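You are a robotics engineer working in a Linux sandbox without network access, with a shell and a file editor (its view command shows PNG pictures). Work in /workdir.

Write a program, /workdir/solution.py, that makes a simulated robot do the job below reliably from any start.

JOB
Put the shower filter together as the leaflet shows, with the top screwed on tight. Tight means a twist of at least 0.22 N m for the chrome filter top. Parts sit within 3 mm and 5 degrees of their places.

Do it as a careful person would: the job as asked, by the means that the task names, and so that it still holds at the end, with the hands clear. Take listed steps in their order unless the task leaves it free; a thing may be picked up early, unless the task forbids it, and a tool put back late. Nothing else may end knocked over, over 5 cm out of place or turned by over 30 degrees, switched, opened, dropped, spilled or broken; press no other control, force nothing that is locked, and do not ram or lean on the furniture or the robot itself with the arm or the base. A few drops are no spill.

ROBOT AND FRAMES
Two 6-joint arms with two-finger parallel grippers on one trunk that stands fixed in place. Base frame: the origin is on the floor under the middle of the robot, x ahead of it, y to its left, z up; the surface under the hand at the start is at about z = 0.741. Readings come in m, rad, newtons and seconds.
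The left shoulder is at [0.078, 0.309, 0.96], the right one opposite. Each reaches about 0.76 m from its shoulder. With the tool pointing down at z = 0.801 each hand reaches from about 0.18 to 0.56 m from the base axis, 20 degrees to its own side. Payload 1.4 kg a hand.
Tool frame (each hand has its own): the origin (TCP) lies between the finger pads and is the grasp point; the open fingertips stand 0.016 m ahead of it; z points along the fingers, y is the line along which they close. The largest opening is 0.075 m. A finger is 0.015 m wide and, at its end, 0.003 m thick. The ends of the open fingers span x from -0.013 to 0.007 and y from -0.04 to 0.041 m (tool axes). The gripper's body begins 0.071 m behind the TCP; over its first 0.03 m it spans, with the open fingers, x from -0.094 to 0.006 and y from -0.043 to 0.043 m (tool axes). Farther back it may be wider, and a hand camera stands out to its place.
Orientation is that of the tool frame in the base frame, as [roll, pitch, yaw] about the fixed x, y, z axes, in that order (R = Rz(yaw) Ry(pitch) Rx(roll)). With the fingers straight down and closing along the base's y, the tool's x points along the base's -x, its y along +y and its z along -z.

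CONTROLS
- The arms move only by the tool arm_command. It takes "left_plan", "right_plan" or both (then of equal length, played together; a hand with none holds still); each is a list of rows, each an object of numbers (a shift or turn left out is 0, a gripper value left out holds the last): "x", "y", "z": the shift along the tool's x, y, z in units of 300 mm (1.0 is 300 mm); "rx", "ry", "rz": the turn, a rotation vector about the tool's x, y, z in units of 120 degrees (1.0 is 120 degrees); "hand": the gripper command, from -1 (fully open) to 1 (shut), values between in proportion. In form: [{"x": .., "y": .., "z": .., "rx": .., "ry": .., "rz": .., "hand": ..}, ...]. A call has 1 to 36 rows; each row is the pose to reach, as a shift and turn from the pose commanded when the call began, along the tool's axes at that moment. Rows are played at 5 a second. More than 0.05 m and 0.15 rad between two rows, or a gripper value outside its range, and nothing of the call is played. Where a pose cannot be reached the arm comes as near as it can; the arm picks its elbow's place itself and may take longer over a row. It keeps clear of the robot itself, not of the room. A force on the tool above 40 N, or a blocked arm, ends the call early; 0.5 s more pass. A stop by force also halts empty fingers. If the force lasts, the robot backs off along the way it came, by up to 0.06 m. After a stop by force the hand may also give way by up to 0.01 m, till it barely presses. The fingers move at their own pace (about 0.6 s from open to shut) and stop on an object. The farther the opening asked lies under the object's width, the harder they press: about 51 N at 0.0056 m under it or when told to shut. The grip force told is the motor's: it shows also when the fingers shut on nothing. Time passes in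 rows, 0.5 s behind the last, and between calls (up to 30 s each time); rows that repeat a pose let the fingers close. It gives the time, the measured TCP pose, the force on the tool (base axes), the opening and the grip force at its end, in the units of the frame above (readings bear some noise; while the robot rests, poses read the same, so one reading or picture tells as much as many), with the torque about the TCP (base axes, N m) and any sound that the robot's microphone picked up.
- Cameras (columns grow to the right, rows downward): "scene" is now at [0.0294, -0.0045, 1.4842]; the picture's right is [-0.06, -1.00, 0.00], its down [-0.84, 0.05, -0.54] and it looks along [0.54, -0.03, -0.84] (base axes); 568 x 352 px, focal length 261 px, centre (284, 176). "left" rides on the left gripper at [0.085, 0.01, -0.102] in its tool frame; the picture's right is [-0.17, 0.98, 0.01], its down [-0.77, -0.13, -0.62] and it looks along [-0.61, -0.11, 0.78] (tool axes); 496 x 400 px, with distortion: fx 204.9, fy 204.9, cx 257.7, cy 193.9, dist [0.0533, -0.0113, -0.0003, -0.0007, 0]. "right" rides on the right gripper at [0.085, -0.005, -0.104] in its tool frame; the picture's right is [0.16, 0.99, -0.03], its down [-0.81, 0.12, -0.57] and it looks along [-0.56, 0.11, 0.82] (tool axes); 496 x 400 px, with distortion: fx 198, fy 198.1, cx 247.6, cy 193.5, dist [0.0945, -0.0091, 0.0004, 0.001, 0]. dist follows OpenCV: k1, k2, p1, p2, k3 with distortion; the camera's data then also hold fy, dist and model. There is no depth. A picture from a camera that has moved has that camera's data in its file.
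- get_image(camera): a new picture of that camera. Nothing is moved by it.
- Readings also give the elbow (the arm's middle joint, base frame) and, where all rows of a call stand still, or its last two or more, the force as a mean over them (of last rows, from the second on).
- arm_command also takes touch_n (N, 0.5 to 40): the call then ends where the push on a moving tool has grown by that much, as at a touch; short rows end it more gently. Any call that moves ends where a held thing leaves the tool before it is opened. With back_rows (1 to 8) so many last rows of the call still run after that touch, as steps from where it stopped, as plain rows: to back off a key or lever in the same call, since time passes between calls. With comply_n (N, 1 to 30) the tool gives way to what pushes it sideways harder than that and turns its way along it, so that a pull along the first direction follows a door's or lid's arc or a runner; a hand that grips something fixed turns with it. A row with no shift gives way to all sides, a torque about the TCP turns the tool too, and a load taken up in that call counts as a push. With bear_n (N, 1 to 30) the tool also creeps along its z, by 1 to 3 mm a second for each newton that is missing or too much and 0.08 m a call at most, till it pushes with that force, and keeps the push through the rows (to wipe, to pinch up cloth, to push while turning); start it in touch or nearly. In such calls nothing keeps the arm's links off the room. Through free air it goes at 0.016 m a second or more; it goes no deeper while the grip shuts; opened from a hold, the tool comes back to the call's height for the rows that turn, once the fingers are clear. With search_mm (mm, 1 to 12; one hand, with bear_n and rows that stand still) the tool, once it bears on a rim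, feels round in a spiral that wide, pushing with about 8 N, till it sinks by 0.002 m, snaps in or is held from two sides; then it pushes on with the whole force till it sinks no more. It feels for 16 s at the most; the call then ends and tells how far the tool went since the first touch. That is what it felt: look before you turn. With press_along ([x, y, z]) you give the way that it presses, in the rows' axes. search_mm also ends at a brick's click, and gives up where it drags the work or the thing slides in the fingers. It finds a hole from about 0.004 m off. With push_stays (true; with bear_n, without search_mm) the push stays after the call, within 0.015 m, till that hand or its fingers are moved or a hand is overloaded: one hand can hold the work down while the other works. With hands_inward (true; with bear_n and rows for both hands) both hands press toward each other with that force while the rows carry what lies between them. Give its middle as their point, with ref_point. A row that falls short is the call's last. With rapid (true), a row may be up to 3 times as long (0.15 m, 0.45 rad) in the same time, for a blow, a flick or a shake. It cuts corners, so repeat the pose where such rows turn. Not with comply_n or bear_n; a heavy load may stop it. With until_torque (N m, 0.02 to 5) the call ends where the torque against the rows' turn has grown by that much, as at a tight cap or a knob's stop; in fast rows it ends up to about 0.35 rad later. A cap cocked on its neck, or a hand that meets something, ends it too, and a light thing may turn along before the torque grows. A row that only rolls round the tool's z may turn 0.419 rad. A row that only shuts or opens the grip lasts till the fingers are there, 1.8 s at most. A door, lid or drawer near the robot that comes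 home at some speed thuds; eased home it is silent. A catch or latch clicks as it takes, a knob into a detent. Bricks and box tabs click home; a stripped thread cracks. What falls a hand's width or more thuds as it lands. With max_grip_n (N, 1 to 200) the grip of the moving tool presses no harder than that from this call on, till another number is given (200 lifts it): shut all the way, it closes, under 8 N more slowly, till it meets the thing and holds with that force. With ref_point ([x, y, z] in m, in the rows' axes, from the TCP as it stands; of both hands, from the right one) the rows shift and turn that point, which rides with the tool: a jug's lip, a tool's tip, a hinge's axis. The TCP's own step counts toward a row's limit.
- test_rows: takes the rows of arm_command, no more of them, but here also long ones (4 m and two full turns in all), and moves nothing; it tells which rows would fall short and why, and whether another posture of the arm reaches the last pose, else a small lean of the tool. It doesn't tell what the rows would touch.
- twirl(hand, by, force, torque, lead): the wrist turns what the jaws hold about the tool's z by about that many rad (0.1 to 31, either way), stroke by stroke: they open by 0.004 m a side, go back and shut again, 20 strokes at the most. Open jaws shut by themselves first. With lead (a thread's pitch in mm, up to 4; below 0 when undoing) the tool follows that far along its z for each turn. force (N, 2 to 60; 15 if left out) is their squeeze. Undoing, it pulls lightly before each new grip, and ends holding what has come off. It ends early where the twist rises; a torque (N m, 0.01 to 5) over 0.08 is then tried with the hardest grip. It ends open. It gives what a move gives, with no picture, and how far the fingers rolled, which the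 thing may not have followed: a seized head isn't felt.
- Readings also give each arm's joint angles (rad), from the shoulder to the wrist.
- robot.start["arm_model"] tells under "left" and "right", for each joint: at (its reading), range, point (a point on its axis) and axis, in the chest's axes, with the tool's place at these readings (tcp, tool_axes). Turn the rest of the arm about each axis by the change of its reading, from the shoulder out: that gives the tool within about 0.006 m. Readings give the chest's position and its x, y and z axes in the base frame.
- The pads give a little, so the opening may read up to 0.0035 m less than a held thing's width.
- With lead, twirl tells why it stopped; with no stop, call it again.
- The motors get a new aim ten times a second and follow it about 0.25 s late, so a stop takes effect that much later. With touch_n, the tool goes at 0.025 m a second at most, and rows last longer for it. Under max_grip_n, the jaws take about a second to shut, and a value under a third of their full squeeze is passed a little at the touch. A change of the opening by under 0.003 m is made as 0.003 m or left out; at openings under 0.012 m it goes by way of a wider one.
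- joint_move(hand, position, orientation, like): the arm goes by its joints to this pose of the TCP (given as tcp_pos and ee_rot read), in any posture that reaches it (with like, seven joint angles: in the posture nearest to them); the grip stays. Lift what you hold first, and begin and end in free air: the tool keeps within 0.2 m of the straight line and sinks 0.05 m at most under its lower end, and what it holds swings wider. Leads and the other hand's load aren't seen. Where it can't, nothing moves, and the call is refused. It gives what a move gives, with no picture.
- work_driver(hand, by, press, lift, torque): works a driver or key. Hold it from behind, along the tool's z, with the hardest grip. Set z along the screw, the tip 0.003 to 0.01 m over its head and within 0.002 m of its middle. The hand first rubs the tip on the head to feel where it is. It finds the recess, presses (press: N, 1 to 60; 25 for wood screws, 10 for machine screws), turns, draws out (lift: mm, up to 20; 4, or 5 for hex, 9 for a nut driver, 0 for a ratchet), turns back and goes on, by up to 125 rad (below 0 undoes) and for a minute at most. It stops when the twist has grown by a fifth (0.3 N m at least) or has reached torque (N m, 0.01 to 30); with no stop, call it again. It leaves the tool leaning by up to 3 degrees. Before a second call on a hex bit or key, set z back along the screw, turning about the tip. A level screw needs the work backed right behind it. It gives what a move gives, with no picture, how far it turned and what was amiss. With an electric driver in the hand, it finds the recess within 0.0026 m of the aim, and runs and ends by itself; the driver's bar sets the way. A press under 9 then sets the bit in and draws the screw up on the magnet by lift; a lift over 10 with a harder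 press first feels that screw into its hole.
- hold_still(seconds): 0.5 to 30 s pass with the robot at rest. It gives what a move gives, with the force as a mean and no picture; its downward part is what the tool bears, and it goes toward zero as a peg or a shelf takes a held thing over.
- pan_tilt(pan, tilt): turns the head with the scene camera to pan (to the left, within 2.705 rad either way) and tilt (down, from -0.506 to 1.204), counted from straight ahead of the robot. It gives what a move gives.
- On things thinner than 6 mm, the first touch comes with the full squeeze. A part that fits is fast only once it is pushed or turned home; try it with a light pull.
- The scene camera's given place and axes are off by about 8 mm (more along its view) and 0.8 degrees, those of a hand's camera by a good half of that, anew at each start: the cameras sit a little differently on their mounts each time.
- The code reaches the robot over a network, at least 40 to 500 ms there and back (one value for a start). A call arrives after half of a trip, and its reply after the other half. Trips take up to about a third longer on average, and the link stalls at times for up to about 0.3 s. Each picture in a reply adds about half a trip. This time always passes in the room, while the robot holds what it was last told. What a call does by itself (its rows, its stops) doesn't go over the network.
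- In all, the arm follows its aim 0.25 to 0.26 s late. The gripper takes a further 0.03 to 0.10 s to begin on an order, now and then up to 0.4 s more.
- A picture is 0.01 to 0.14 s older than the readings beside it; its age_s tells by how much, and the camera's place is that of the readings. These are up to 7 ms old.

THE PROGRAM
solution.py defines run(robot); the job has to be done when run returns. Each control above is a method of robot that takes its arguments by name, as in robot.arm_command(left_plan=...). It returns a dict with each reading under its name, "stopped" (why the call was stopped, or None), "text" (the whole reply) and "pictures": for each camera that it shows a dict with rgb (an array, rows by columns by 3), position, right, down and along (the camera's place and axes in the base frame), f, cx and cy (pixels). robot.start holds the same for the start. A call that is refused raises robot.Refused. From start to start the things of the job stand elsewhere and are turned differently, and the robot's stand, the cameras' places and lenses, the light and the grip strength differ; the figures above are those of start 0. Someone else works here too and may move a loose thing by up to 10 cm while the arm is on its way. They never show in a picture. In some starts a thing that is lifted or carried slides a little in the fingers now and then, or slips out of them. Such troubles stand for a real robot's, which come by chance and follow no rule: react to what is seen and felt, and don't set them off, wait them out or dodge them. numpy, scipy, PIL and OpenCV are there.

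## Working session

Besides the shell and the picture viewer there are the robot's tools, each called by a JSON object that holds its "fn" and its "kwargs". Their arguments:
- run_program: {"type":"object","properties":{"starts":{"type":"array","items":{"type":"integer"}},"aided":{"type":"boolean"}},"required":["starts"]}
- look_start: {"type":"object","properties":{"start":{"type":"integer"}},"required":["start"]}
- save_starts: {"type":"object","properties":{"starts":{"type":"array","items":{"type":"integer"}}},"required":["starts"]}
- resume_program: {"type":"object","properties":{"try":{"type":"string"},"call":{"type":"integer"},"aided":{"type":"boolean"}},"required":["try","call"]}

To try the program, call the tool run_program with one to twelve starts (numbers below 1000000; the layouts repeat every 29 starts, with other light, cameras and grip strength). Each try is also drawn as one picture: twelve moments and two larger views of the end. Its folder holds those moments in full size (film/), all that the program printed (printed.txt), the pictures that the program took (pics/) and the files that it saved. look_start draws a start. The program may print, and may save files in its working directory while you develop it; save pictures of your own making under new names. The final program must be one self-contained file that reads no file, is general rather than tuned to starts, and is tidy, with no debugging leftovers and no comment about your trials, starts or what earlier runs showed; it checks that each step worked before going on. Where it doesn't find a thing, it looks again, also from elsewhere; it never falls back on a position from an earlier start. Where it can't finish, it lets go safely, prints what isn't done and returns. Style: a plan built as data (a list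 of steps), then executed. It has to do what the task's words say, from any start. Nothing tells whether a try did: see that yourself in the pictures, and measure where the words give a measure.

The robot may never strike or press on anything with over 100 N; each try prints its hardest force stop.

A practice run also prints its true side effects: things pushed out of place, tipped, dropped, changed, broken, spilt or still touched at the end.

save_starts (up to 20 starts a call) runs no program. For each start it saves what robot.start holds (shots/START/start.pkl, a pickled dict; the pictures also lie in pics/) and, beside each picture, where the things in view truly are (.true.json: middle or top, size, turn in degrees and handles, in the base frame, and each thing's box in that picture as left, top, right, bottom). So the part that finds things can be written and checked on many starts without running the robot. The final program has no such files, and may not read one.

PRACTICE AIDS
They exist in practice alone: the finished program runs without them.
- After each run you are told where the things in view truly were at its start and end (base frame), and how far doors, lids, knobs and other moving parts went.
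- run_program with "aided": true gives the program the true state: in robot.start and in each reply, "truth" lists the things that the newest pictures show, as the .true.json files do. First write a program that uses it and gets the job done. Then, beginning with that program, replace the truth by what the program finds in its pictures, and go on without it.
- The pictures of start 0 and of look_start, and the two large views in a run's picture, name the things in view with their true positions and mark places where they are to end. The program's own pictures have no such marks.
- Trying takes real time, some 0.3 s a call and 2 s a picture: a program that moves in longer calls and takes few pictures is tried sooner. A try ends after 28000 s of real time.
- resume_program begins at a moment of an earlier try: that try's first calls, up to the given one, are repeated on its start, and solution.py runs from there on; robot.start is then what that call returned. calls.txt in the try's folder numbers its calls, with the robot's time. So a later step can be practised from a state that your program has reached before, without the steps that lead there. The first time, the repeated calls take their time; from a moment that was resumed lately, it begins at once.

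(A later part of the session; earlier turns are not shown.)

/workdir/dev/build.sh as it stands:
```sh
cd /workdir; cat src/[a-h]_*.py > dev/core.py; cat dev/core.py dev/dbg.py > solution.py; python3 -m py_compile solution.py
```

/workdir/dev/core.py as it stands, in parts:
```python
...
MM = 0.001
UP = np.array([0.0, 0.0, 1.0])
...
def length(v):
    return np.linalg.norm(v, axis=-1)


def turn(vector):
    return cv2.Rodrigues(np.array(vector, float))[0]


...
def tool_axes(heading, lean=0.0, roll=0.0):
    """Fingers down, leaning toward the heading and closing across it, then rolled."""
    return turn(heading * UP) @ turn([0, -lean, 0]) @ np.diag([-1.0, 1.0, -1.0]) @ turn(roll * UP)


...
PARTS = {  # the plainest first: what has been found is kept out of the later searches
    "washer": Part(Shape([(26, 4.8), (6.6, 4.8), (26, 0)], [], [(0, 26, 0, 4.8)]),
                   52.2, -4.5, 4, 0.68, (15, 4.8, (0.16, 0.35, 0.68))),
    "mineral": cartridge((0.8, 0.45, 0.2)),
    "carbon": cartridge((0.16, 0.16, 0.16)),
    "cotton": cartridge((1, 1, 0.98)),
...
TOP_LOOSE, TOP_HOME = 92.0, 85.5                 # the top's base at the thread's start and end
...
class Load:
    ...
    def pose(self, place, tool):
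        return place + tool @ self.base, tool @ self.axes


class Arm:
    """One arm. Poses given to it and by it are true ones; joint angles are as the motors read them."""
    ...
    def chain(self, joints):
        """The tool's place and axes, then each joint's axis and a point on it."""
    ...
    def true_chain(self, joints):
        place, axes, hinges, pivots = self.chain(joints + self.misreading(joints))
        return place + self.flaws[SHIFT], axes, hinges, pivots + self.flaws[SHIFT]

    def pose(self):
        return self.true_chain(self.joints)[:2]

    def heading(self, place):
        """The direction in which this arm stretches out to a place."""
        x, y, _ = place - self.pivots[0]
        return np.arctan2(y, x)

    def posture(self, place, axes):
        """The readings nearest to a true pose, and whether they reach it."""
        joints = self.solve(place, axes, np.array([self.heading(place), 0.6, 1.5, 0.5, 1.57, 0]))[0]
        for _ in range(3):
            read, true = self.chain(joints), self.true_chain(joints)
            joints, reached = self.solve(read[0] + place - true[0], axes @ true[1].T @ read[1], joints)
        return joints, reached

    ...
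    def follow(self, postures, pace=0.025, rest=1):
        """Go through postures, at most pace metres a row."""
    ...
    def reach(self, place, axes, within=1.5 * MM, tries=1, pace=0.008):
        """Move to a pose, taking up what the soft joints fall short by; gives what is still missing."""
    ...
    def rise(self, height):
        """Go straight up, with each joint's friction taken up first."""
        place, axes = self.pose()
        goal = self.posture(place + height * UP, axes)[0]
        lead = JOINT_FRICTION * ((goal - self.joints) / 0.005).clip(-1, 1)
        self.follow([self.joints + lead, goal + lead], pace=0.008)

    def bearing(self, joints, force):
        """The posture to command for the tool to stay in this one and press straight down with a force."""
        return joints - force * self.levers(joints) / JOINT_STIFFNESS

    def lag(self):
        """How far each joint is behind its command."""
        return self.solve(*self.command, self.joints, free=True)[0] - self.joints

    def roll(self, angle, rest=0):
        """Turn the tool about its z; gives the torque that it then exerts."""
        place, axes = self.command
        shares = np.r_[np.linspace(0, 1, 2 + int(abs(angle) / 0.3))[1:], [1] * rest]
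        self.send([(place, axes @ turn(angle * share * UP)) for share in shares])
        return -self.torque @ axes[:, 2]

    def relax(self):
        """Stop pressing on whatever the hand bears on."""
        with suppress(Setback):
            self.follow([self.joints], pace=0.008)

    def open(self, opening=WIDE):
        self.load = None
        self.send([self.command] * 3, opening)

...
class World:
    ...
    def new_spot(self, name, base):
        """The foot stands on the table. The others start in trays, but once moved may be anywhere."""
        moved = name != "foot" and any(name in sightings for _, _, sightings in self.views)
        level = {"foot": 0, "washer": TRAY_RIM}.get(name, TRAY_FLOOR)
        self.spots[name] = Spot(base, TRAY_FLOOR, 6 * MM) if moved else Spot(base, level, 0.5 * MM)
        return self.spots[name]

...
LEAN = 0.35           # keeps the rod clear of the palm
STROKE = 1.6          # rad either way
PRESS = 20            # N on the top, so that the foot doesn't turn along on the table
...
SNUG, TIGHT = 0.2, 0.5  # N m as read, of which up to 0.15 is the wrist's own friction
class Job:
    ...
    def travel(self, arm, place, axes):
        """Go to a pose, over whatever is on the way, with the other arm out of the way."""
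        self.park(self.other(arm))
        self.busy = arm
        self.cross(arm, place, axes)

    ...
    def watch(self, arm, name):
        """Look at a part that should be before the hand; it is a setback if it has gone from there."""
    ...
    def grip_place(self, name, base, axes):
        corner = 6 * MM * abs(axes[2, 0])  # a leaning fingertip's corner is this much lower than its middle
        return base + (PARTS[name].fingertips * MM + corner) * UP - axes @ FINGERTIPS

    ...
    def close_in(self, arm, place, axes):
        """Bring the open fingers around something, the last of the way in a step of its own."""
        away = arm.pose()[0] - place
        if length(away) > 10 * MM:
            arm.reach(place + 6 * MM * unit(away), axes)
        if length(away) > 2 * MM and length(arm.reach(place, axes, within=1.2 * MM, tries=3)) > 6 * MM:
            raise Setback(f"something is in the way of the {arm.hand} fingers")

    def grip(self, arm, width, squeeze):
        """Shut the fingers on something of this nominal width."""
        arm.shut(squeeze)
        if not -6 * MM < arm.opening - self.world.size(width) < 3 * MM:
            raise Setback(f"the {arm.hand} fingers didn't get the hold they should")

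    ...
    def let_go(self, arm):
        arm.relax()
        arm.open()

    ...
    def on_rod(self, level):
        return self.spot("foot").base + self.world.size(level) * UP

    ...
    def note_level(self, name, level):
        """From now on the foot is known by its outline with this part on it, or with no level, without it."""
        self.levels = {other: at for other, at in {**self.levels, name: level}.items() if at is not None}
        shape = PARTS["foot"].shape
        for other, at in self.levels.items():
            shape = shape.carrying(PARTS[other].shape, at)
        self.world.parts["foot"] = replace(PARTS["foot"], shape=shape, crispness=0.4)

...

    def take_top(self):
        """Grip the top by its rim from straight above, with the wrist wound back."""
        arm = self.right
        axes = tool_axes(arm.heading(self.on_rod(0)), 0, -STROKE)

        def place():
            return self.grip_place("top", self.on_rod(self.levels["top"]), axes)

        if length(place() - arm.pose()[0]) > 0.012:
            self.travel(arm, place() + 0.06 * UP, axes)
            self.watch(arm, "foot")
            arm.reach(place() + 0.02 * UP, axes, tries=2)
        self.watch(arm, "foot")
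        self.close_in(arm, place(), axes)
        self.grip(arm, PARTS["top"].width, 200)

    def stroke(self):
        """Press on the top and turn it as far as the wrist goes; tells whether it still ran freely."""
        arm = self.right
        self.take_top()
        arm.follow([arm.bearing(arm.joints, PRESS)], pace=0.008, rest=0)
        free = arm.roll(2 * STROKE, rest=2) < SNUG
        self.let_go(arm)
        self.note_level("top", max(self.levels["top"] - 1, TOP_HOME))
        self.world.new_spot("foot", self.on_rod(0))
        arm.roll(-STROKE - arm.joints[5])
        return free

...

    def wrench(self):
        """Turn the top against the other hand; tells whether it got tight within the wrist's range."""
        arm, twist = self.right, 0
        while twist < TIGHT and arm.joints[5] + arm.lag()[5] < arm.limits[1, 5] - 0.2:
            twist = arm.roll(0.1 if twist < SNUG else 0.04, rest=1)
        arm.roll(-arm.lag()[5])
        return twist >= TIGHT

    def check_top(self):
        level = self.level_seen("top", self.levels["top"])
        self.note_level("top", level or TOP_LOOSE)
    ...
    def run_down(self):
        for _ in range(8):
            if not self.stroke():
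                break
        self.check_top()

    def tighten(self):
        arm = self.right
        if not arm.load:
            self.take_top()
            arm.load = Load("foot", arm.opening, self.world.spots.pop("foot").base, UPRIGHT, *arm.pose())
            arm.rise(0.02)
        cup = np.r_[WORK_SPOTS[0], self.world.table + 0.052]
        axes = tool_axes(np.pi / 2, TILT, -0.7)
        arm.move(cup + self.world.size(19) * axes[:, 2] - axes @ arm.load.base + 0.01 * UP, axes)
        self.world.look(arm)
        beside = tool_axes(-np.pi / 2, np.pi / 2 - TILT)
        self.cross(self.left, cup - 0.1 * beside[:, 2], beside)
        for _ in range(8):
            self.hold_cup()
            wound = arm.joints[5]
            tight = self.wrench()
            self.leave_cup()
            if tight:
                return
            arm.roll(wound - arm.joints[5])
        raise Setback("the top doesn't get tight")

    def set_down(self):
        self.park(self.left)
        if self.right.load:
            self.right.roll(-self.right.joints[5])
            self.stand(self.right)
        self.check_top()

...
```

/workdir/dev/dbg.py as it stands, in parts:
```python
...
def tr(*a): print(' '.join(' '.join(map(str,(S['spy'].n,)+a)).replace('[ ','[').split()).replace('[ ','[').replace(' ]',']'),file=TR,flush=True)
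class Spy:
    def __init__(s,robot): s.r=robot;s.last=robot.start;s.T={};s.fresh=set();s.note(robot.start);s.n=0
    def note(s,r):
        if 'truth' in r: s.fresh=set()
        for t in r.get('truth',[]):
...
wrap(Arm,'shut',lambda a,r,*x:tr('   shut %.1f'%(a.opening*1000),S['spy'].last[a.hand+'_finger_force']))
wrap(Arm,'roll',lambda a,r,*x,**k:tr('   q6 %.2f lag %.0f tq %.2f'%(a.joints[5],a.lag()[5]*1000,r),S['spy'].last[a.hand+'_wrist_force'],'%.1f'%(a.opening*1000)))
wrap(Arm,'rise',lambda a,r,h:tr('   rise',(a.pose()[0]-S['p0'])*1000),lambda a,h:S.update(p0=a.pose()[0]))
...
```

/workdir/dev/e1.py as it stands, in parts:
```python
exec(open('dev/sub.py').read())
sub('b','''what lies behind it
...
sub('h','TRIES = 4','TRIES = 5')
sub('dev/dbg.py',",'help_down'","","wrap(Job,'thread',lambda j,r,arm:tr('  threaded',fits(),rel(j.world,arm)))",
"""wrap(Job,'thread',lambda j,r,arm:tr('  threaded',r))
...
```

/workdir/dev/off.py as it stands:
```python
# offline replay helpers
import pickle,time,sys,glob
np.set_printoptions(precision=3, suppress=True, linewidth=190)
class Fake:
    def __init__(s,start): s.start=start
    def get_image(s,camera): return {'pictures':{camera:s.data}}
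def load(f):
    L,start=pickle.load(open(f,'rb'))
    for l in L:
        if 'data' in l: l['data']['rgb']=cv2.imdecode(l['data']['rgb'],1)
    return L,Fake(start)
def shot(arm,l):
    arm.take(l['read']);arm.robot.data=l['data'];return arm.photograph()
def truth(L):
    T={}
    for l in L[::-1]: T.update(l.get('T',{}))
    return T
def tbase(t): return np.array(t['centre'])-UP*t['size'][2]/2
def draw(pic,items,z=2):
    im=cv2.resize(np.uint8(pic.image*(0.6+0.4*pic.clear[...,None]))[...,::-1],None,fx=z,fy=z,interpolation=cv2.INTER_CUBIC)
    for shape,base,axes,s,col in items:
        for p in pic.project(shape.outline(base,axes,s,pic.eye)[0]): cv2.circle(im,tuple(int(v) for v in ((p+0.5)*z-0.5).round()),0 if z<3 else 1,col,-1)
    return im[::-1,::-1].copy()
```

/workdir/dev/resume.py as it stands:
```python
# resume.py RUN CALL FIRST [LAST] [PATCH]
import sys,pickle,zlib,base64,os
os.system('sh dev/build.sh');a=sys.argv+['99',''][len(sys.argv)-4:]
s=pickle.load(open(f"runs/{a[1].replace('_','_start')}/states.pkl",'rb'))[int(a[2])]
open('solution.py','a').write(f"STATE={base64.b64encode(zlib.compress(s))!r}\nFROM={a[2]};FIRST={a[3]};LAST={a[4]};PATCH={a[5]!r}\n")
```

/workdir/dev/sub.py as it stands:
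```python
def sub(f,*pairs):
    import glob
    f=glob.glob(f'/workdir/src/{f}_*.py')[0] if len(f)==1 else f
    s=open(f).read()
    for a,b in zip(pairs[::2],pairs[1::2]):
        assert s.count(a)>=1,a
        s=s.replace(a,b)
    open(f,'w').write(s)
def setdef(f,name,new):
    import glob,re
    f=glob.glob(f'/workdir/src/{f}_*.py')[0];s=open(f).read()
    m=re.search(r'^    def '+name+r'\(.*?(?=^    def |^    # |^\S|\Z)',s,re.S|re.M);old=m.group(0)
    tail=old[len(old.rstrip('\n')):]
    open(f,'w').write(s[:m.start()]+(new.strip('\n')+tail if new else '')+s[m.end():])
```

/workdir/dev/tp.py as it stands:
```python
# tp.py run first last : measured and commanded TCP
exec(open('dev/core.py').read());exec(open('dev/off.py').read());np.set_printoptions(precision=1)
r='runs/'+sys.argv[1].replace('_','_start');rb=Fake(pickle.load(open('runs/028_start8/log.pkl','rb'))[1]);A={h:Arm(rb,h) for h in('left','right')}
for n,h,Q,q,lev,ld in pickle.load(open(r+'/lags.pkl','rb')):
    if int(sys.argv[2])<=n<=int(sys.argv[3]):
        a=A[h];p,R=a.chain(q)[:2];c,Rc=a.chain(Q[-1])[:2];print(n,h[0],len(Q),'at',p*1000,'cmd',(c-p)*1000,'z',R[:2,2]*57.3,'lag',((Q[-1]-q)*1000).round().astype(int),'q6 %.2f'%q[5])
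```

```bash
cd /workdir && export OMP_NUM_THREADS=1 OPENBLAS_NUM_THREADS=1 && sed -n '/STEP run the top/,$p' runs/028_start8/trace.txt | cut -c1-200 | head -70; python3 dev/tp.py 028_8 292 335
```

```text
292 STEP run the top down its thread clock 451 real 492
292 stroke
294 look r sta121 s1.019
296 reach [-0.2 -0.2 -0.1] [-0.6 -0.9 -6.]
297 look r sta100 s1.019
298 reach [0.1 -1. -0.8] [-0.5 -1.8 -6.7]
299 reach [0.3 -0.7 0.2] [-0.3 -2.4 -6.6]
301 shut 60.0 56.5
303 q6 1.47 lag 12 tq 0.00 [3.3, -3.0, 19.8] 60.0
306 q6 -1.37 lag -11 tq -0.06 [0.2, 0.3, -0.3] 75.0
306 stroked True top[0. 0. 94.] t0 y-20.0 foo[325. 3. 733.] t0 y-122.0
306 stroke
307 look r sta102 s1.019
310 reach [-0.3 -1.4 -1.8] [2.6 1.6 4.9]
312 shut 59.8 56.7
314 q6 1.48 lag 16 tq 0.04 [4.0, -3.7, 20.1] 59.6
317 q6 -1.37 lag -11 tq -0.03 [1.8, 1.1, -1.2] 74.6
317 stroked True top[0. 0. 93.] t0 y155.0 foo[325. 3. 733.] t0 y-122.0
317 stroke
318 look r sta103 s1.019
320 reach [-0.3 0.3 0.3] [0.9 0.4 4.7]
322 shut 59.6 56.1
324 q6 1.47 lag 22 tq 0.05 [4.3, -1.7, 21.0] 59.6
327 q6 -1.37 lag -9 tq -0.05 [3.2, 3.4, 0.5] 74.6
327 stroked True top[0. 0. 92.] t0 y-31.0 foo[322. 3. 733.] t0 y-128.0
327 stroke
328 look r sta107 s1.019
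329 reach [-0.7 0.3 -1.] [0.3 0.7 3.9]
331 shut 60.0 57.5
333 q6 1.48 lag 11 tq 0.02 [3.1, -3.1, 20.5] 59.9
336 q6 -1.37 lag -8 tq -0.03 [-0.1, 0.7, -0.5] 74.9
336 stroked True top[0. 0. 91.] t0 y146.0 foo[322. 3. 733.] t0 y-130.0
336 stroke
337 look r sta102 s1.019
340 reach [1. 1. 0.2] [3.7 3. 4.7]
342 shut 60.1 57.3
344 q6 1.47 lag 18 tq -0.01 [3.7, -3.5, 20.9] 60.2
347 q6 -1.37 lag -10 tq -0.06 [2.1, 3.8, 0.4] 75.0
347 stroked True top[0. 0. 90.] t0 y-38.0 foo[318. 4. 733.] t0 y-136.0
347 stroke
348 look r sta100 s1.020
350 reach [-0.4 -0.3 0.] [-0.2 0.1 4.2]
352 shut 60.1 56.5
354 q6 1.47 lag 22 tq 0.11 [0.4, 0.1, 18.2] 60.0
357 q6 -1.37 lag -13 tq -0.05 [1.6, 3.4, -0.3] 75.0
357 stroked True top[0. 0. 89.] t0 y139.0 foo[316. 5. 733.] t0 y-139.0
357 stroke
359 look r sta56 s1.019
361 reach [0.4 -0.6 1.7] [-1.1 -2. -3.]
362 look r sta101 s1.020
362 SETBACK the foot is no longer where it was foo[288. 14. 733.] t0 y157.0
362 recover
364 stroke
366 look r sta124 s1.020
368 reach [0.5 -0.5 0.7] [0.5 -2.5 -4.8]
369 look r sta112 s1.020
370 reach [0.3 -0.7 -0.8] [0.8 -3.2 -5.5]
371 reach [0.6 0. 0.8] [1.3 -3.1 -4.8]
373 shut 59.7 56.3
374 > right hand out of reach, approached as far as the arm can: row 8 (row 8: the arm would meet the robot's body; short by 0.005 m and 0.017 rad)
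374 SETBACK a pose is out of reach
374 recover
376 stroke
378 MOVED foot [0.288, 0.014, 0.787] [0.269, -0.012, 0.787] t 0
378 look r sta12 sta102 s1.020
378 SETBACK the foot is no longer where it was foo[269. -12. 733.] t0 y172.0
378 recover
380 stroke
382 look r sta109 s1.020
384 reach [-2.4 -3.5 7.4] [-5.6 -9.4 9.9]
293 r 18 at [317.3  10.1 907. ] cmd [ 1.2  1.5 -1.9] z [-0.8  3. ] lag [  4  14 -12   5   9  -6] q6 -1.49
295 r 7 at [317.6  12.4 867.8] cmd [-0.6 -0.9 -6.4] z [-0.6  3.3] lag [ 3 14  6 -7  6 -5] q6 -1.49
296 r 2 at [317.2  11.8 865.7] cmd [-0.7 -1.  -6.2] z [-0.6  3.3] lag [ 3 13  6 -7  6 -5] q6 -1.49
298 r 3 at [318.2  11.9 852.4] cmd [-0.6 -2.  -7. ] z [-0.5  3.3] lag [  2  13  11 -12   9  -3] q6 -1.49
299 r 2 at [318.5  11.2 845.4] cmd [-0.2 -2.6 -6.8] z [-0.5  3.4] lag [ 0 13  9 -9  8 -2] q6 -1.50
300 r 5 at [318.4  10.3 844.7] cmd [-0.1 -1.7 -6.1] z [-0.5  3.1] lag [  0  11   9 -11   5  -4] q6 -1.50
301 r 2 at [318.4  10.3 844.7] cmd [-0.1 -1.7 -6.1] z [-0.5  3.1] lag [  0  11   9 -11   5  -4] q6 -1.50
302 r 8 at [315.9  10.  841.4] cmd [-29.5 -23.9 -46.2] z [-1.3  2.9] lag [ -1  88  59  10 -65   3] q6 -1.50
303 r 13 at [320.1   7.5 843. ] cmd [-33.7 -21.4 -47.8] z [-2.5  4.6] lag [21 97 63 11  9 12] q6 1.47
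304 r 9 at [322.1   7.4 846.5] cmd [-2.   0.1 -3.5] z [-2.1  5. ] lag [ 4  8  1 -1  1  0] q6 1.47
305 r 3 at [321.8   7.7 846.5] cmd [-1.7 -0.2 -3.5] z [-2.2  5. ] lag [ 3  8  2 -1  1  1] q6 1.47
306 r 11 at [320.    6.3 839.5] cmd [0.1 1.2 3.5] z [-3.2  4.3] lag [  5 -14   9  -7   6 -11] q6 -1.37
308 r 3 at [315.6   9.2 834.4] cmd [0.5 0.9 3.8] z [-1.4  2.3] lag [  4 -14   8  -7   9 -10] q6 -1.49
309 r 3 at [313.5   9.6 839.4] cmd [3.3 3.3 7.5] z [-1.7  2.1] lag [  2 -10 -13   6  10  -5] q6 -1.49
310 r 2 at [316.6  13.9 846.6] cmd [2.6 1.3 4.7] z [-1.2  2.6] lag [  0  -4 -13  10   8  -7] q6 -1.49
311 r 5 at [316.2  13.  847.1] cmd [3.  2.2 4.2] z [-1.5  2.3] lag [ 1 -5 -9  1  9 -6] q6 -1.49
312 r 2 at [316.2  13.  847.1] cmd [3.  2.2 4.2] z [-1.5  2.3] lag [ 1 -5 -9  1  9 -6] q6 -1.49
313 r 9 at [313.8  11.7 842.9] cmd [-27.3 -20.5 -45.4] z [-2.3  2.1] lag [  1  89  53   3 -63   2] q6 -1.49
314 r 13 at [319.1   9.  844.2] cmd [-32.6 -17.8 -46.7] z [-3.2  3.3] lag [22 93 65 -1 -3 16] q6 1.48
315 r 9 at [320.8   8.  847.3] cmd [-1.7  1.  -3.1] z [-3.   3.6] lag [ 5  8 -1 -2  2  0] q6 1.48
316 r 3 at [321.7   8.8 847.2] cmd [-2.6  0.2 -3. ] z [-2.8  3.8] lag [ 5  8 -1  3  1  0] q6 1.47
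317 r 11 at [319.2   7.8 839.8] cmd [-0.1  1.2  4.4] z [-3.8  2.8] lag [  3 -17   9  -6   2 -11] q6 -1.37
319 r 3 at [315.3  14.5 844.3] cmd [ 0.9 -0.1  4.6] z [-1.5  2.1] lag [  1 -21  15 -12   6  -9] q6 -1.49
320 r 2 at [313.8  12.5 843.5] cmd [0.9 0.5 4.9] z [-1.5  2.2] lag [  2 -17   9  -6   7  -6] q6 -1.49
321 r 5 at [314.   12.  843.6] cmd [0.7 1.  4.8] z [-1.5  2.2] lag [  3 -16   7  -6   7  -7] q6 -1.49
322 r 2 at [314.   12.  843.6] cmd [0.7 1.  4.8] z [-1.5  2.2] lag [  3 -16   7  -6   7  -7] q6 -1.49
323 r 9 at [312.   11.4 839.8] cmd [-27.6 -21.2 -45.2] z [-2.1  2.2] lag [  0  90  51   7 -65   2] q6 -1.49
324 r 13 at [317.4  10.3 842.7] cmd [-33.  -20.1 -48.1] z [-2.9  3.7] lag [19 96 66  3 -1 22] q6 1.47
325 r 9 at [319.4   9.6 845.9] cmd [-2.   0.7 -3.2] z [-2.5  4. ] lag [ 5  9 -1  0  0 -2] q6 1.47
326 r 3 at [318.8   9.4 845.1] cmd [-1.4  0.9 -2.4] z [-2.8  3.9] lag [ 5  5  1 -4  1  0] q6 1.47
327 r 11 at [318.2   9.2 839.2] cmd [-0.8  1.1  3.5] z [-3.3  3.5] lag [  5 -13   7  -3   4  -9] q6 -1.37
329 r 3 at [313.6  12.3 843.8] cmd [0.2 0.7 3.8] z [-1.5  2.5] lag [  5 -14   8  -4   9 -11] q6 -1.49
330 r 5 at [313.1  12.2 843.9] cmd [0.7 0.8 3.7] z [-1.3  2.2] lag [  2 -14   8  -6   4  -8] q6 -1.49
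331 r 2 at [313.1  12.2 843.9] cmd [0.7 0.8 3.7] z [-1.3  2.2] lag [  2 -14   8  -6   4  -8] q6 -1.49
332 r 9 at [311.2  11.5 840. ] cmd [-27.9 -21.4 -45. ] z [-2.   2.2] lag [  1  90  52   8 -65   1] q6 -1.49
333 r 13 at [313.6  10.1 842.2] cmd [-30.3 -20.  -47.2] z [-3.2  3.8] lag [ 18 100  56   6   5  11] q6 1.48
334 r 9 at [315.3   9.9 845.3] cmd [-1.7  0.2 -3.1] z [-3.   4.1] lag [ 4  7  1 -2  2  0] q6 1.48
335 r 3 at [315.2   9.9 845.2] cmd [-1.6  0.2 -3. ] z [-3.   4.1] lag [ 4  7  1 -1  2  0] q6 1.48
```

```bash
cd /workdir && export OMP_NUM_THREADS=1 OPENBLAS_NUM_THREADS=1 && cat dev/off.py; cat > /tmp/a.py <<'E'
exec(open('dev/core.py').read());exec(open('dev/off.py').read());np.set_printoptions(precision=3)
rb=Fake(pickle.load(open('runs/028_start8/log.pkl','rb'))[1]);a=Arm(rb,'right')
for n,h,Q,q,lev,ld in pickle.load(open('runs/028_start8/lags.pkl','rb')):
    if n in(301,302,303,304):
        p,R,H,P=a.chain(q);print(n,q,Q[-1],'lev',lev)
        if n==301: print(p,R,H,P-p,sep='\n')
E
python3 /tmp/a.py
```

```text
# offline replay helpers
import pickle,time,sys,glob
np.set_printoptions(precision=3, suppress=True, linewidth=190)
class Fake:
    def __init__(s,start): s.start=start
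    def get_image(s,camera): return {'pictures':{camera:s.data}}
def load(f):
    L,start=pickle.load(open(f,'rb'))
    for l in L:
        if 'data' in l: l['data']['rgb']=cv2.imdecode(l['data']['rgb'],1)
    return L,Fake(start)
def shot(arm,l):
    arm.take(l['read']);arm.robot.data=l['data'];return arm.photograph()
def truth(L):
    T={}
    for l in L[::-1]: T.update(l.get('T',{}))
    return T
def tbase(t): return np.array(t['centre'])-UP*t['size'][2]/2
def draw(pic,items,z=2):
    im=cv2.resize(np.uint8(pic.image*(0.6+0.4*pic.clear[...,None]))[...,::-1],None,fx=z,fy=z,interpolation=cv2.INTER_CUBIC)
    for shape,base,axes,s,col in items:
        for p in pic.project(shape.outline(base,axes,s,pic.eye)[0]): cv2.circle(im,tuple(int(v) for v in ((p+0.5)*z-0.5).round()),0 if z<3 else 1,col,-1)
    return im[::-1,::-1].copy()
301 [ 0.97   0.57   1.631  0.902  1.534 -1.496] [ 0.971  0.58   1.64   0.89   1.539 -1.499] lev [ 0.    -0.382 -0.24  -0.006  0.038 -0.002]
[0.318 0.01  0.845]
[[ 0.781 -0.625 -0.008]
 [-0.624 -0.78   0.054]
 [-0.04  -0.037 -0.999]]
[[ 0.     0.     1.   ]
 [-0.825  0.565  0.   ]
 [-0.825  0.565 -0.   ]
 [-0.825  0.565  0.   ]
 [-0.565 -0.824 -0.04 ]
 [-0.008  0.054 -0.999]]
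[[-0.258 -0.31   0.074]
 [-0.247 -0.294  0.115]
 [-0.167 -0.176  0.338]
 [-0.035  0.016  0.242]
 [-0.011  0.051  0.169]
 [-0.033  0.02   0.133]]
302 [ 0.971  0.577  1.632  0.904  1.524 -1.495] [ 0.97   0.665  1.691  0.914  1.458 -1.493] lev [ 0.    -0.38  -0.236 -0.004  0.036 -0.001]
303 [0.724 0.589 1.633 0.899 1.481 1.471] [0.745 0.685 1.696 0.911 1.49  1.483] lev [ 0.    -0.378 -0.232 -0.001 -0.058  0.001]
304 [0.72  0.58  1.632 0.9   1.48  1.471] [0.724 0.589 1.633 0.899 1.481 1.471] lev [ 0.    -0.38  -0.235 -0.003 -0.059  0.002]
```

```bash
cd /workdir && cat dev/sub.py && cat > /tmp/e.py <<'E'
exec(open('dev/sub.py').read())
setdef('e','sink','''    def aim(self):
        """The true pose that is commanded."""
        return self.true_chain(self.joints + self.lag())[:2]

    def sink(self, depth, pace):
        place, axes = self.aim()
        self.follow([self.posture(place - depth * UP, axes)[0]], pace)
''')
setdef('e','roll','''    def roll(self, angle, force=0):
        """Turn the tool about its z, pressing down with a force; gives the torque that it then exerts."""
        (place, axes), turns = self.aim(), np.linspace(0, angle, 2 + int(abs(angle) / 0.125))[1:]
        self.follow([self.bearing(self.posture(place, axes @ turn(by * UP))[0], force) for by in turns], pace=0.008)
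        return -self.torque @ axes[:, 2]
''')
setdef('g','take_top','''    def take_top(self, roll):
        """Grip the top by its rim from straight above."""
        arm = self.right
        axes = tool_axes(arm.heading(self.on_rod(0)), 0, roll)

        def place():
            return self.grip_place("top", self.on_rod(self.levels["top"]), axes)

        self.travel(arm, place() + 0.06 * UP, axes)
        self.watch(arm, "foot")
        arm.reach(place() + 0.02 * UP, axes, tries=2)
        self.watch(arm, "foot")
        self.close_in(arm, place(), axes)
        self.grip(arm, PARTS["top"].width, 200)
''')
setdef('g','stroke','''    def stroke(self):
        """Press on the top and turn it as far as the wrist goes."""
        arm = self.right
        self.take_top(-STROKE / 2)
        arm.relax()
        arm.roll(STROKE, PRESS)
        self.let_go(arm)
        arm.rise(0.02)
        self.note_level("top", max(self.levels["top"] - 1, TOP_HOME))
        self.world.new_spot("foot", self.on_rod(0))
''')
sub('g','''        for _ in range(8):
            if not self.stroke():
                break
''','''        for _ in range(8):
            self.stroke()
''','STROKE = 1.6          # rad either way','STROKE = 3.0          # rad','''            self.take_top()
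''','''            self.take_top(-STROKE / 2)
''')
E
python3 /tmp/e.py && python3 dev/resume.py 028_8 292 10 && python3 - <<'E'
import pickle
s=pickle.load(open('/workdir/runs/028_start8/log.pkl','rb'))[1]
print(s['arm_model']['right']['range'])
E
```

```text
def sub(f,*pairs):
    import glob
    f=glob.glob(f'/workdir/src/{f}_*.py')[0] if len(f)==1 else f
    s=open(f).read()
    for a,b in zip(pairs[::2],pairs[1::2]):
        assert s.count(a)>=1,a
        s=s.replace(a,b)
    open(f,'w').write(s)
def setdef(f,name,new):
    import glob,re
    f=glob.glob(f'/workdir/src/{f}_*.py')[0];s=open(f).read()
    m=re.search(r'^    def '+name+r'\(.*?(?=^    def |^    # |^\S|\Z)',s,re.S|re.M);old=m.group(0)
    tail=old[len(old.rstrip('\n')):]
    open(f,'w').write(s[:m.start()]+(new.strip('\n')+tail if new else '')+s[m.end():])
[[-2.58309, 3.01942], [-1.53589, 2.05949], [0.0, 0.0], [0.03491, 3.05433], [-1.53589, 1.53589], [0.03491, 3.10669], [-2.05949, 2.05949]]
```

{"fn": "resume_program", "kwargs": {"try": "028_start8", "call": 292, "aided": true}}

```text
start 8: the program ran to its end; ended at 745 s after 157 calls; force stops 0; side effects: filter top is still touched; picture: runs/029_start8/film.png
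truly, at the start (base frame, m): chrome filter foot middle [0.425, -0.063, 0.787], turned -137.0 degrees; blue sealing washer middle [0.464, -0.221, 0.749], turned 77.0 degrees; carbon cartridge middle [0.618, 0.212, 0.751], turned 146.0 degrees; mineral cartridge middle [0.531, 0.196, 0.751], turned -127.0 degrees; cotton cartridge middle [0.557, 0.095, 0.751], turned -48.0 degrees; clear filter shell middle [0.567, -0.256, 0.774], turned -145.0 degrees; chrome filter top middle [0.443, -0.311, 0.759], turned -72.0 degrees; green filter tray middle [0.496, -0.281, 0.74], turned -103.0 degrees
truly, at the end (base frame, m): chrome filter foot middle [0.252, -0.007, 0.792], turned -89.0 degrees; blue sealing washer middle [0.247, -0.016, 0.762], turned 124.0 degrees; carbon cartridge middle [0.248, -0.012, 0.775], turned 158.0 degrees; mineral cartridge middle [0.252, -0.006, 0.796], turned -124.0 degrees; cotton cartridge middle [0.256, 0.0, 0.817], turned -38.0 degrees; clear filter shell middle [0.253, -0.005, 0.797], turned -69.0 degrees; chrome filter top middle [0.26, 0.007, 0.843], turned 58.0 degrees; blue cartridge tray middle [0.588, 0.139, 0.74], turned -87.0 degrees; green filter tray middle [0.496, -0.281, 0.74], turned -103.0 degrees
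run the top down its thread: the foot is no longer where it was
run the top down its thread: the foot is no longer where it was
run the top down its thread: a pose is out of reach
run the top down its thread: a pose is out of reach
run the top down its thread: a pose is out of reach
not done
```

```bash
cd /workdir && export OMP_NUM_THREADS=1 OPENBLAS_NUM_THREADS=1 && grep -E "q6|stroked|SETB|MOVED|rise|  >" runs/029_start8/trace.txt | cut -c1-160 | head -40; python3 dev/tp.py 029_8 298 318
```

```text
303 q6 1.38 lag 6 tq 0.04 [2.2, 2.5, 20.8] 59.9
306 rise [-0.2 -0.2 20.8]
306 stroked None top[0. 0. 94.] t0 y-20.0 foo[325. 3. 733.] t0 y-122.0
317 q6 1.37 lag 6 tq 0.09 [1.4, 2.5, 20.1] 60.1
320 rise [0.1 0.1 20.5]
320 stroked None top[0. 0. 93.] t0 y169.0 foo[325. 2. 733.] t0 y-123.0
331 q6 1.37 lag 3 tq 0.07 [2.3, 2.6, 18.9] 59.7
334 rise [0.2 0. 21.4]
334 stroked None top[0. 0. 92.] t0 y-3.0 foo[325. 2. 733.] t0 y-125.0
345 q6 1.38 lag 2 tq 0.02 [1.9, 1.6, 19.9] 60.0
348 rise [0. 0.9 23.1]
348 stroked None top[0. 0. 91.] t0 y-173.0 foo[325. 1. 733.] t0 y-126.0
359 q6 1.37 lag 7 tq 0.04 [2.0, 1.3, 19.7] 60.1
362 rise [0.7 0.6 22.4]
362 stroked None top[0. 0. 90.] t0 y16.0 foo[325. 0. 733.] t0 y-128.0
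373 q6 1.36 lag 14 tq 0.08 [2.5, 1.6, 19.1] 59.9
376 rise [1.7 0.3 23.6]
376 stroked None top[0. 0. 90.] t0 y-155.0 foo[324. -1. 733.] t0 y-129.0
388 q6 1.34 lag 43 tq 0.13 [-2.1, 1.6, 19.1] 59.6
391 rise [0.8 0.8 21.4]
391 stroked None top[0. 0. 89.] t0 y34.0 foo[324. -1. 733.] t0 y-131.0
393 SETBACK the foot is no longer where it was foo[285. -12. 733.] t0 y78.0
407 q6 1.33 lag 33 tq 0.08 [-3.6, 2.0, 18.7] 60.3
410 rise [-0.3 -0.1 21.8]
410 stroked None top[0. 0. 89.] t0 y-133.0 foo[285. -12. 733.] t0 y78.0
412 SETBACK the foot is no longer where it was foo[243. -22. 733.] t0 y-90.0
425 SETBACK a pose is out of reach
439 SETBACK a pose is out of reach
449 SETBACK a pose is out of reach
298 r 3 at [317.2  11.6 851.4] cmd [-1.1 -1.  -5.9] z [-0.6  3.3] lag [ 3 11  7 -8  4 -6] q6 -1.39
299 r 2 at [317.3  12.5 846.1] cmd [-1.2 -1.9 -6.6] z [-0.6  3.3] lag [  2  10  13 -12   4  -8] q6 -1.39
300 r 5 at [317.2  11.7 844.8] cmd [-1.1 -1.1 -5.3] z [-0.6  3.2] lag [ 3  9  9 -9  5 -6] q6 -1.39
301 r 2 at [317.2  11.7 844.8] cmd [-1.1 -1.1 -5.3] z [-0.6  3.2] lag [ 3  9  9 -9  5 -6] q6 -1.39
302 r 2 at [317.4  11.5 845. ] cmd [-0.2  0.2 -0.2] z [-0.6  3.2] lag [ 1  0  0 -1  0  0] q6 -1.39
303 r 33 at [321.8   5.9 844.1] cmd [-16.3 -30.7 -47.4] z [0.5 1.5] lag [ 0 85 65 -8 69  6] q6 1.38
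304 r 9 at [321.9   6.9 847. ] cmd [-0.1 -1.  -2.9] z [0.4 2. ] lag [ 1  5  2 -3  6  0] q6 1.38
305 r 3 at [321.9   7.  847.1] cmd [-0.1 -1.1 -3. ] z [0.4 2. ] lag [ 1  5  3 -3  6 -1] q6 1.38
306 r 6 at [321.7   6.8 868. ] cmd [2.6 2.5 8.7] z [0.6 2.2] lag [  0 -12 -17  11   1  -1] q6 1.38
307 r 28 at [318.7  10.8 901.8] cmd [-1.6  0.7  2.8] z [-1.   1.8] lag [  3 -18  16 -12  -3  -5] q6 -1.39
309 r 7 at [319.8  12.6 866.9] cmd [-2.9 -1.2 -6.4] z [-0.2  3. ] lag [  3   6  17 -12  -3  -5] q6 -1.39
310 r 2 at [316.9  10.4 862.7] cmd [-2.5 -0.  -4.2] z [-0.5  2.6] lag [  4   1  15 -14  -4  -2] q6 -1.39
312 r 3 at [317.1  11.8 852.6] cmd [-2.9 -1.2 -6.8] z [-0.3  3. ] lag [  3   9  14 -12  -4  -1] q6 -1.39
313 r 2 at [316.7  11.3 844. ] cmd [-2.7 -1.2 -6. ] z [-0.3  3. ] lag [ 2  9 11 -9 -4 -2] q6 -1.39
314 r 5 at [316.6  11.3 844. ] cmd [-2.6 -1.2 -6. ] z [-0.2  3. ] lag [ 2  9 11 -9 -5 -2] q6 -1.39
315 r 2 at [316.6  11.3 844. ] cmd [-2.6 -1.2 -6. ] z [-0.2  3. ] lag [ 2  9 11 -9 -5 -2] q6 -1.39
316 r 2 at [317.1  10.9 844.3] cmd [-0.5  0.4 -0.3] z [-0.2  2.9] lag [ 1  0  1 -1 -1 -1] q6 -1.39
317 r 33 at [321.7   4.3 843.1] cmd [-17.3 -29.6 -46.8] z [1.1 1.1] lag [ 1 86 63 -6 61  6] q6 1.37
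318 r 9 at [321.3   5.5 846.1] cmd [ 0.4 -1.2 -3. ] z [1.3 1.4] lag [-2  7  1 -2  2 -2] q6 1.38
```

```bash
cd /workdir && cat > /tmp/e.py <<'E'
exec(open('dev/sub.py').read())
setdef('e','aim','')
setdef('e','sink','''    def sink(self, depth, pace):
        """Go on straight down from the commanded pose."""
        place, axes = self.true_chain(self.joints + self.lag())[:2]
        self.follow([self.posture(place - depth * UP, axes)[0]], pace)
''')
setdef('e','roll','''    def roll(self, place, axes, angle, force=0):
        """From a pose, turn the tool about its z while pressing down with a force; gives the new axes."""
        way = [axes @ turn(by * UP) for by in np.linspace(0, angle, 2 + int(abs(angle) / 0.13))[1:]]
        self.follow([self.bearing(self.posture(place, turned)[0], force) for turned in way], pace=0.008, rest=0)
        return way[-1]

    def twist(self):
        """The torque that the tool exerts about its z."""
        return -self.torque @ self.chain(self.joints)[1][:, 2]
''')
setdef('g','stroke','''    def stroke(self):
        """Press on the top and turn it as far as the wrist goes; tells whether it still ran freely."""
        arm, free = self.right, True
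        self.take_top(-STROKE / 2)
        place, axes = arm.pose()
        for _ in range(8):
            axes = arm.roll(place, axes, STROKE / 8, PRESS)
            if length((arm.pose()[0] - place)[:2]) > 6 * MM:  # a foot that turns along walks over the table
                free = False
                break
        self.let_go(arm)
        self.world.new_spot("foot", self.on_rod(0) + (arm.pose()[0] - place) * [1, 1, 0])
        self.note_level("top", max(self.levels["top"] - 1, TOP_HOME))
        arm.rise(0.02)
        return free
''')
setdef('g','wrench','''    def wrench(self):
        """Turn the top against the other hand; tells whether it got tight within the wrist's range."""
        arm, twist = self.right, 0
        place, axes = arm.pose()
        while twist < TIGHT and arm.joints[5] + arm.lag()[5] < arm.limits[1, 5] - 0.2:
            axes = arm.roll(place, axes, 0.1 if twist < SNUG else 0.04)
            twist = arm.twist()
        arm.relax()
        return twist >= TIGHT
''')
sub('g','''        for _ in range(8):
            self.stroke()
''','''        for _ in range(9):
            if not self.stroke():
                break
''','arm.roll(wound - arm.joints[5])','arm.roll(*arm.pose(), wound - arm.joints[5])','self.right.roll(-self.right.joints[5])','self.right.roll(*self.right.pose(), -self.right.joints[5])')
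sub('dev/dbg.py','''tr('   q6 %.2f lag %.0f tq %.2f'%(a.joints[5],a.lag()[5]*1000,r),''','''tr('   q6 %.2f lag %.0f tq %.2f'%(a.joints[5],a.lag()[5]*1000,a.twist()),(a.pose()[0]-x[0])*1000,''')
E
python3 /tmp/e.py && python3 dev/resume.py 028_8 292 10
```

```text
(no output)
```

{"fn": "resume_program", "kwargs": {"try": "028_start8", "call": 292, "aided": true}}

```text
start 8: the program ran to its end; ended at 738 s after 176 calls; force stops 0; side effects: none; picture: runs/030_start8/film.png
truly, at the start (base frame, m): chrome filter foot middle [0.425, -0.063, 0.787], turned -137.0 degrees; blue sealing washer middle [0.464, -0.221, 0.749], turned 77.0 degrees; carbon cartridge middle [0.618, 0.212, 0.751], turned 146.0 degrees; mineral cartridge middle [0.531, 0.196, 0.751], turned -127.0 degrees; cotton cartridge middle [0.557, 0.095, 0.751], turned -48.0 degrees; clear filter shell middle [0.567, -0.256, 0.774], turned -145.0 degrees; chrome filter top middle [0.443, -0.311, 0.759], turned -72.0 degrees; green filter tray middle [0.496, -0.281, 0.74], turned -103.0 degrees
truly, at the end (base frame, m): chrome filter foot middle [0.335, 0.005, 0.787], turned 96.0 degrees; carbon cartridge middle [0.334, 0.005, 0.77], turned -35.0 degrees; mineral cartridge middle [0.334, 0.004, 0.792], turned 56.0 degrees; cotton cartridge middle [0.335, 0.004, 0.814], turned 145.0 degrees; clear filter shell middle [0.334, 0.004, 0.793], turned 125.0 degrees; chrome filter top middle [0.335, 0.005, 0.841], turned -113.0 degrees; green filter tray middle [0.496, -0.281, 0.74], turned -103.0 degrees
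```

```bash
cd /workdir && export OMP_NUM_THREADS=1 OPENBLAS_NUM_THREADS=1 && grep -E "q6" runs/030_start8/trace.txt | head -8 | cut -c1-100;  tail -75 runs/030_start8/trace.txt | cut -c1-160
```

```text
302 q6 -1.06 lag 27 tq 0.03 [-0.9 0.5 -3.] [0.6, -0.3, 18.5] 59.9
303 q6 -0.71 lag 24 tq 0.08 [-0.4 0.5 -2.8] [1.2, -0.6, 17.5] 59.9
304 q6 -0.36 lag 18 tq 0.10 [0.2 0.1 -2.6] [-0.1, 0.1, 18.9] 59.9
305 q6 -0.03 lag 19 tq 0.09 [1.3 0.3 -2.9] [0.2, -0.3, 18.5] 59.9
306 q6 0.31 lag 15 tq 0.08 [2.4 -0.1 -2.9] [1.3, -1.3, 19.5] 59.9
307 q6 0.65 lag 16 tq 0.11 [2.4 -1.1 -3.3] [2.3, 0.2, 19.0] 59.9
308 q6 1.01 lag 11 tq 0.09 [2.4 -2.3 -3.3] [1.6, 0.6, 19.1] 59.9
309 q6 1.37 lag 11 tq 0.06 [1.6 -3.5 -4.1] [2.1, 2.0, 18.7] 59.9
377 look r sta100 s1.019
378 reach [0.5 -0.8 -1.8] [-2.6 -2.3 -5.3]
380 reach [1.1 0.5 0.7] [-0.6 -1.8 -5.]
382 shut 60.1 57.2
383 q6 -1.05 lag 25 tq 0.06 [-1.1 0.9 -2.6] [0.0, 0.1, 18.5] 60.1
384 q6 -0.70 lag 23 tq 0.05 [-0.7 0.9 -2.] [-0.6, -0.3, 18.4] 60.1
385 q6 -0.36 lag 18 tq 0.03 [-0.3 0.3 -1.7] [1.4, 0.2, 18.8] 60.1
386 q6 -0.02 lag 18 tq 0.05 [1.1 -0.2 -1.7] [0.4, -0.5, 20.1] 60.1
387 q6 0.32 lag 17 tq 0.07 [3.4 -0.3 -2.5] [1.9, 0.9, 19.2] 60.1
388 q6 0.66 lag 14 tq 0.08 [3.3 -1.5 -2.6] [2.9, -0.1, 19.7] 60.1
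389 q6 1.01 lag 13 tq 0.09 [3.2 -3.2 -3.2] [2.1, 0.2, 20.0] 60.1
390 q6 1.38 lag 7 tq 0.06 [3. -5.1 -3.6] [0.9, 0.3, 18.9] 60.1
393 rise [0.9 0.3 20.2]
393 stroked True top[0. 0. 90.] t0 y16.0 foo[325. 0. 733.] t0 y-128.0
393 stroke
395 look r sta102 s1.019
397 reach [-0.7 -0.2 1.7] [-3.3 -0.7 -4.5]
398 look r sta96 s1.019
399 reach [-0.4 -0.5 -1.2] [-3.6 -1.1 -5.5]
400 reach [0.9 0.5 -0.1] [-2.8 -0.7 -5.6]
402 shut 60.0 56.3
403 q6 -1.05 lag 25 tq 0.02 [-0.9 -0.6 -2.5] [1.1, 0.0, 18.1] 60.0
404 q6 -0.70 lag 18 tq 0.06 [-0.7 -0.8 -2.2] [0.3, -0.5, 18.6] 60.0
405 q6 -0.36 lag 22 tq 0.05 [-0.3 -0.5 -2.3] [0.7, -0.1, 18.2] 60.0
406 q6 -0.02 lag 22 tq 0.08 [1.5 -0.7 -2.9] [1.0, 0.3, 20.1] 60.0
407 q6 0.32 lag 18 tq 0.07 [2.3 -1.3 -2.9] [1.0, 0.3, 19.5] 60.0
408 q6 0.66 lag 15 tq 0.07 [2.5 -2. -3.1] [2.5, 1.7, 19.0] 60.0
409 q6 1.02 lag 9 tq 0.08 [2.5 -2.9 -3.8] [0.9, 1.4, 19.1] 60.0
410 q6 1.38 lag 5 tq 0.07 [1.7 -3.4 -4.3] [2.2, 0.8, 19.4] 60.0
413 rise [0.6 0.3 21.]
413 stroked True top[0. 0. 90.] t0 y-156.0 foo[324. -1. 733.] t0 y-131.0
413 stroke
415 look r sta107 s1.019
417 reach [-0.4 0.3 1.9] [-2.8 -1.1 -4.]
418 look r sta110 s1.019
419 reach [-0.6 -0.4 -1.5] [-3.3 -1.4 -5.2]
420 reach [0. -0.1 0.2] [-3.2 -1.5 -5.]
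422 shut 59.8 56.9
423 q6 -1.06 lag 39 tq 0.22 [0.7 -0.6 -3.5] [-0.1, -1.1, 17.9] 59.8
424 q6 -0.72 lag 38 tq 0.22 [0.8 -5.3 -3.2] [0.6, -1.7, 19.2] 59.7
425 q6 -0.38 lag 37 tq 0.18 [-2. -10.5 -3.] [-1.3, -3.3, 17.5] 59.6
428 rise [1.5 -0.2 20.2]
428 stroked False top[0. 0. 89.] t0 y33.0 foo[324. -2. 733.] t0 y-133.0
428 inspect foot
430 look r sta98 s1.019
430 level top 85.5 seat 92.0 top[0. 0. 89.] t0 y-28.0 foo[319. -15. 733.] t0 y180.0
430 STEP tighten the top clock 672 real 665
432 look r sta119 s1.019
433 reach [-0.8 -1.3 -1.3] [-0.7 -1.1 -5.1]
434 look r sta109 s1.019
435 reach [0.4 -1.6 0.6] [-0.4 -2.5 -4.5]
436 reach [0.6 -0. -0.5] [0.1 -2.5 -5.]
438 shut 60.0 56.9
439 rise [-3.6 -1.4 9.6]
441 look r sta58 sta101 s1.019 L[6.2 1.9 105.5] op60.0 t35.0/T34
442 hold_cup
443 reach [-1.6 0.5 -0.4] [-1.4 0.4 -4.4]
445 reach [0.7 -0.9 1.6] [-0.8 -0.4 -3.]
447 reach [3.5 -2.8 0.8] [2.2 -2.7 -2.3]
448 reach [-0.1 0.6 -0.1] [2.1 -2.2 -2.4]
450 shut 60.9 56.2
450 wrench
451 q6 -1.51 lag 52 tq 0.55 [-0.8 0.3 -1.3] [-3.5, -1.6, 0.4] 60.0
455 STEP stand the filter on the table clock 712 real 819
457 q6 -0.15 lag 18 tq 0.07 [11. 0.1 0.2] [-0.4, -1.2, -1.3] 60.0
457 stand
459 look r sta103 s1.019 L[5.6 1.9 105.5] op60.0 t0.5/T0
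460 reach [-0. -2.4 7.] [-0. -2. 2.]
463 inspect foot
465 look r sta97 s1.019
465 inspect foot
467 look r sta98 s1.019
467 level top 86.0 seat 92.0 top[0. 0. 89.] t0 y-113.0 foo[335. 5. 733.] t0 y96.0
467 STEP take the hands away clock 733 real 895
468 END was[0. 0. 20.] t0 y-50.0 min[-1. -1. 48.] t0 y56.0 car[-1. 0. 25.] t0 y-35.0 cot[0. -1. 70.] t0 y145.0 foo[335. 5. 733.] t0 y96.0 top[0. 0. 89.] t0 y-11
```

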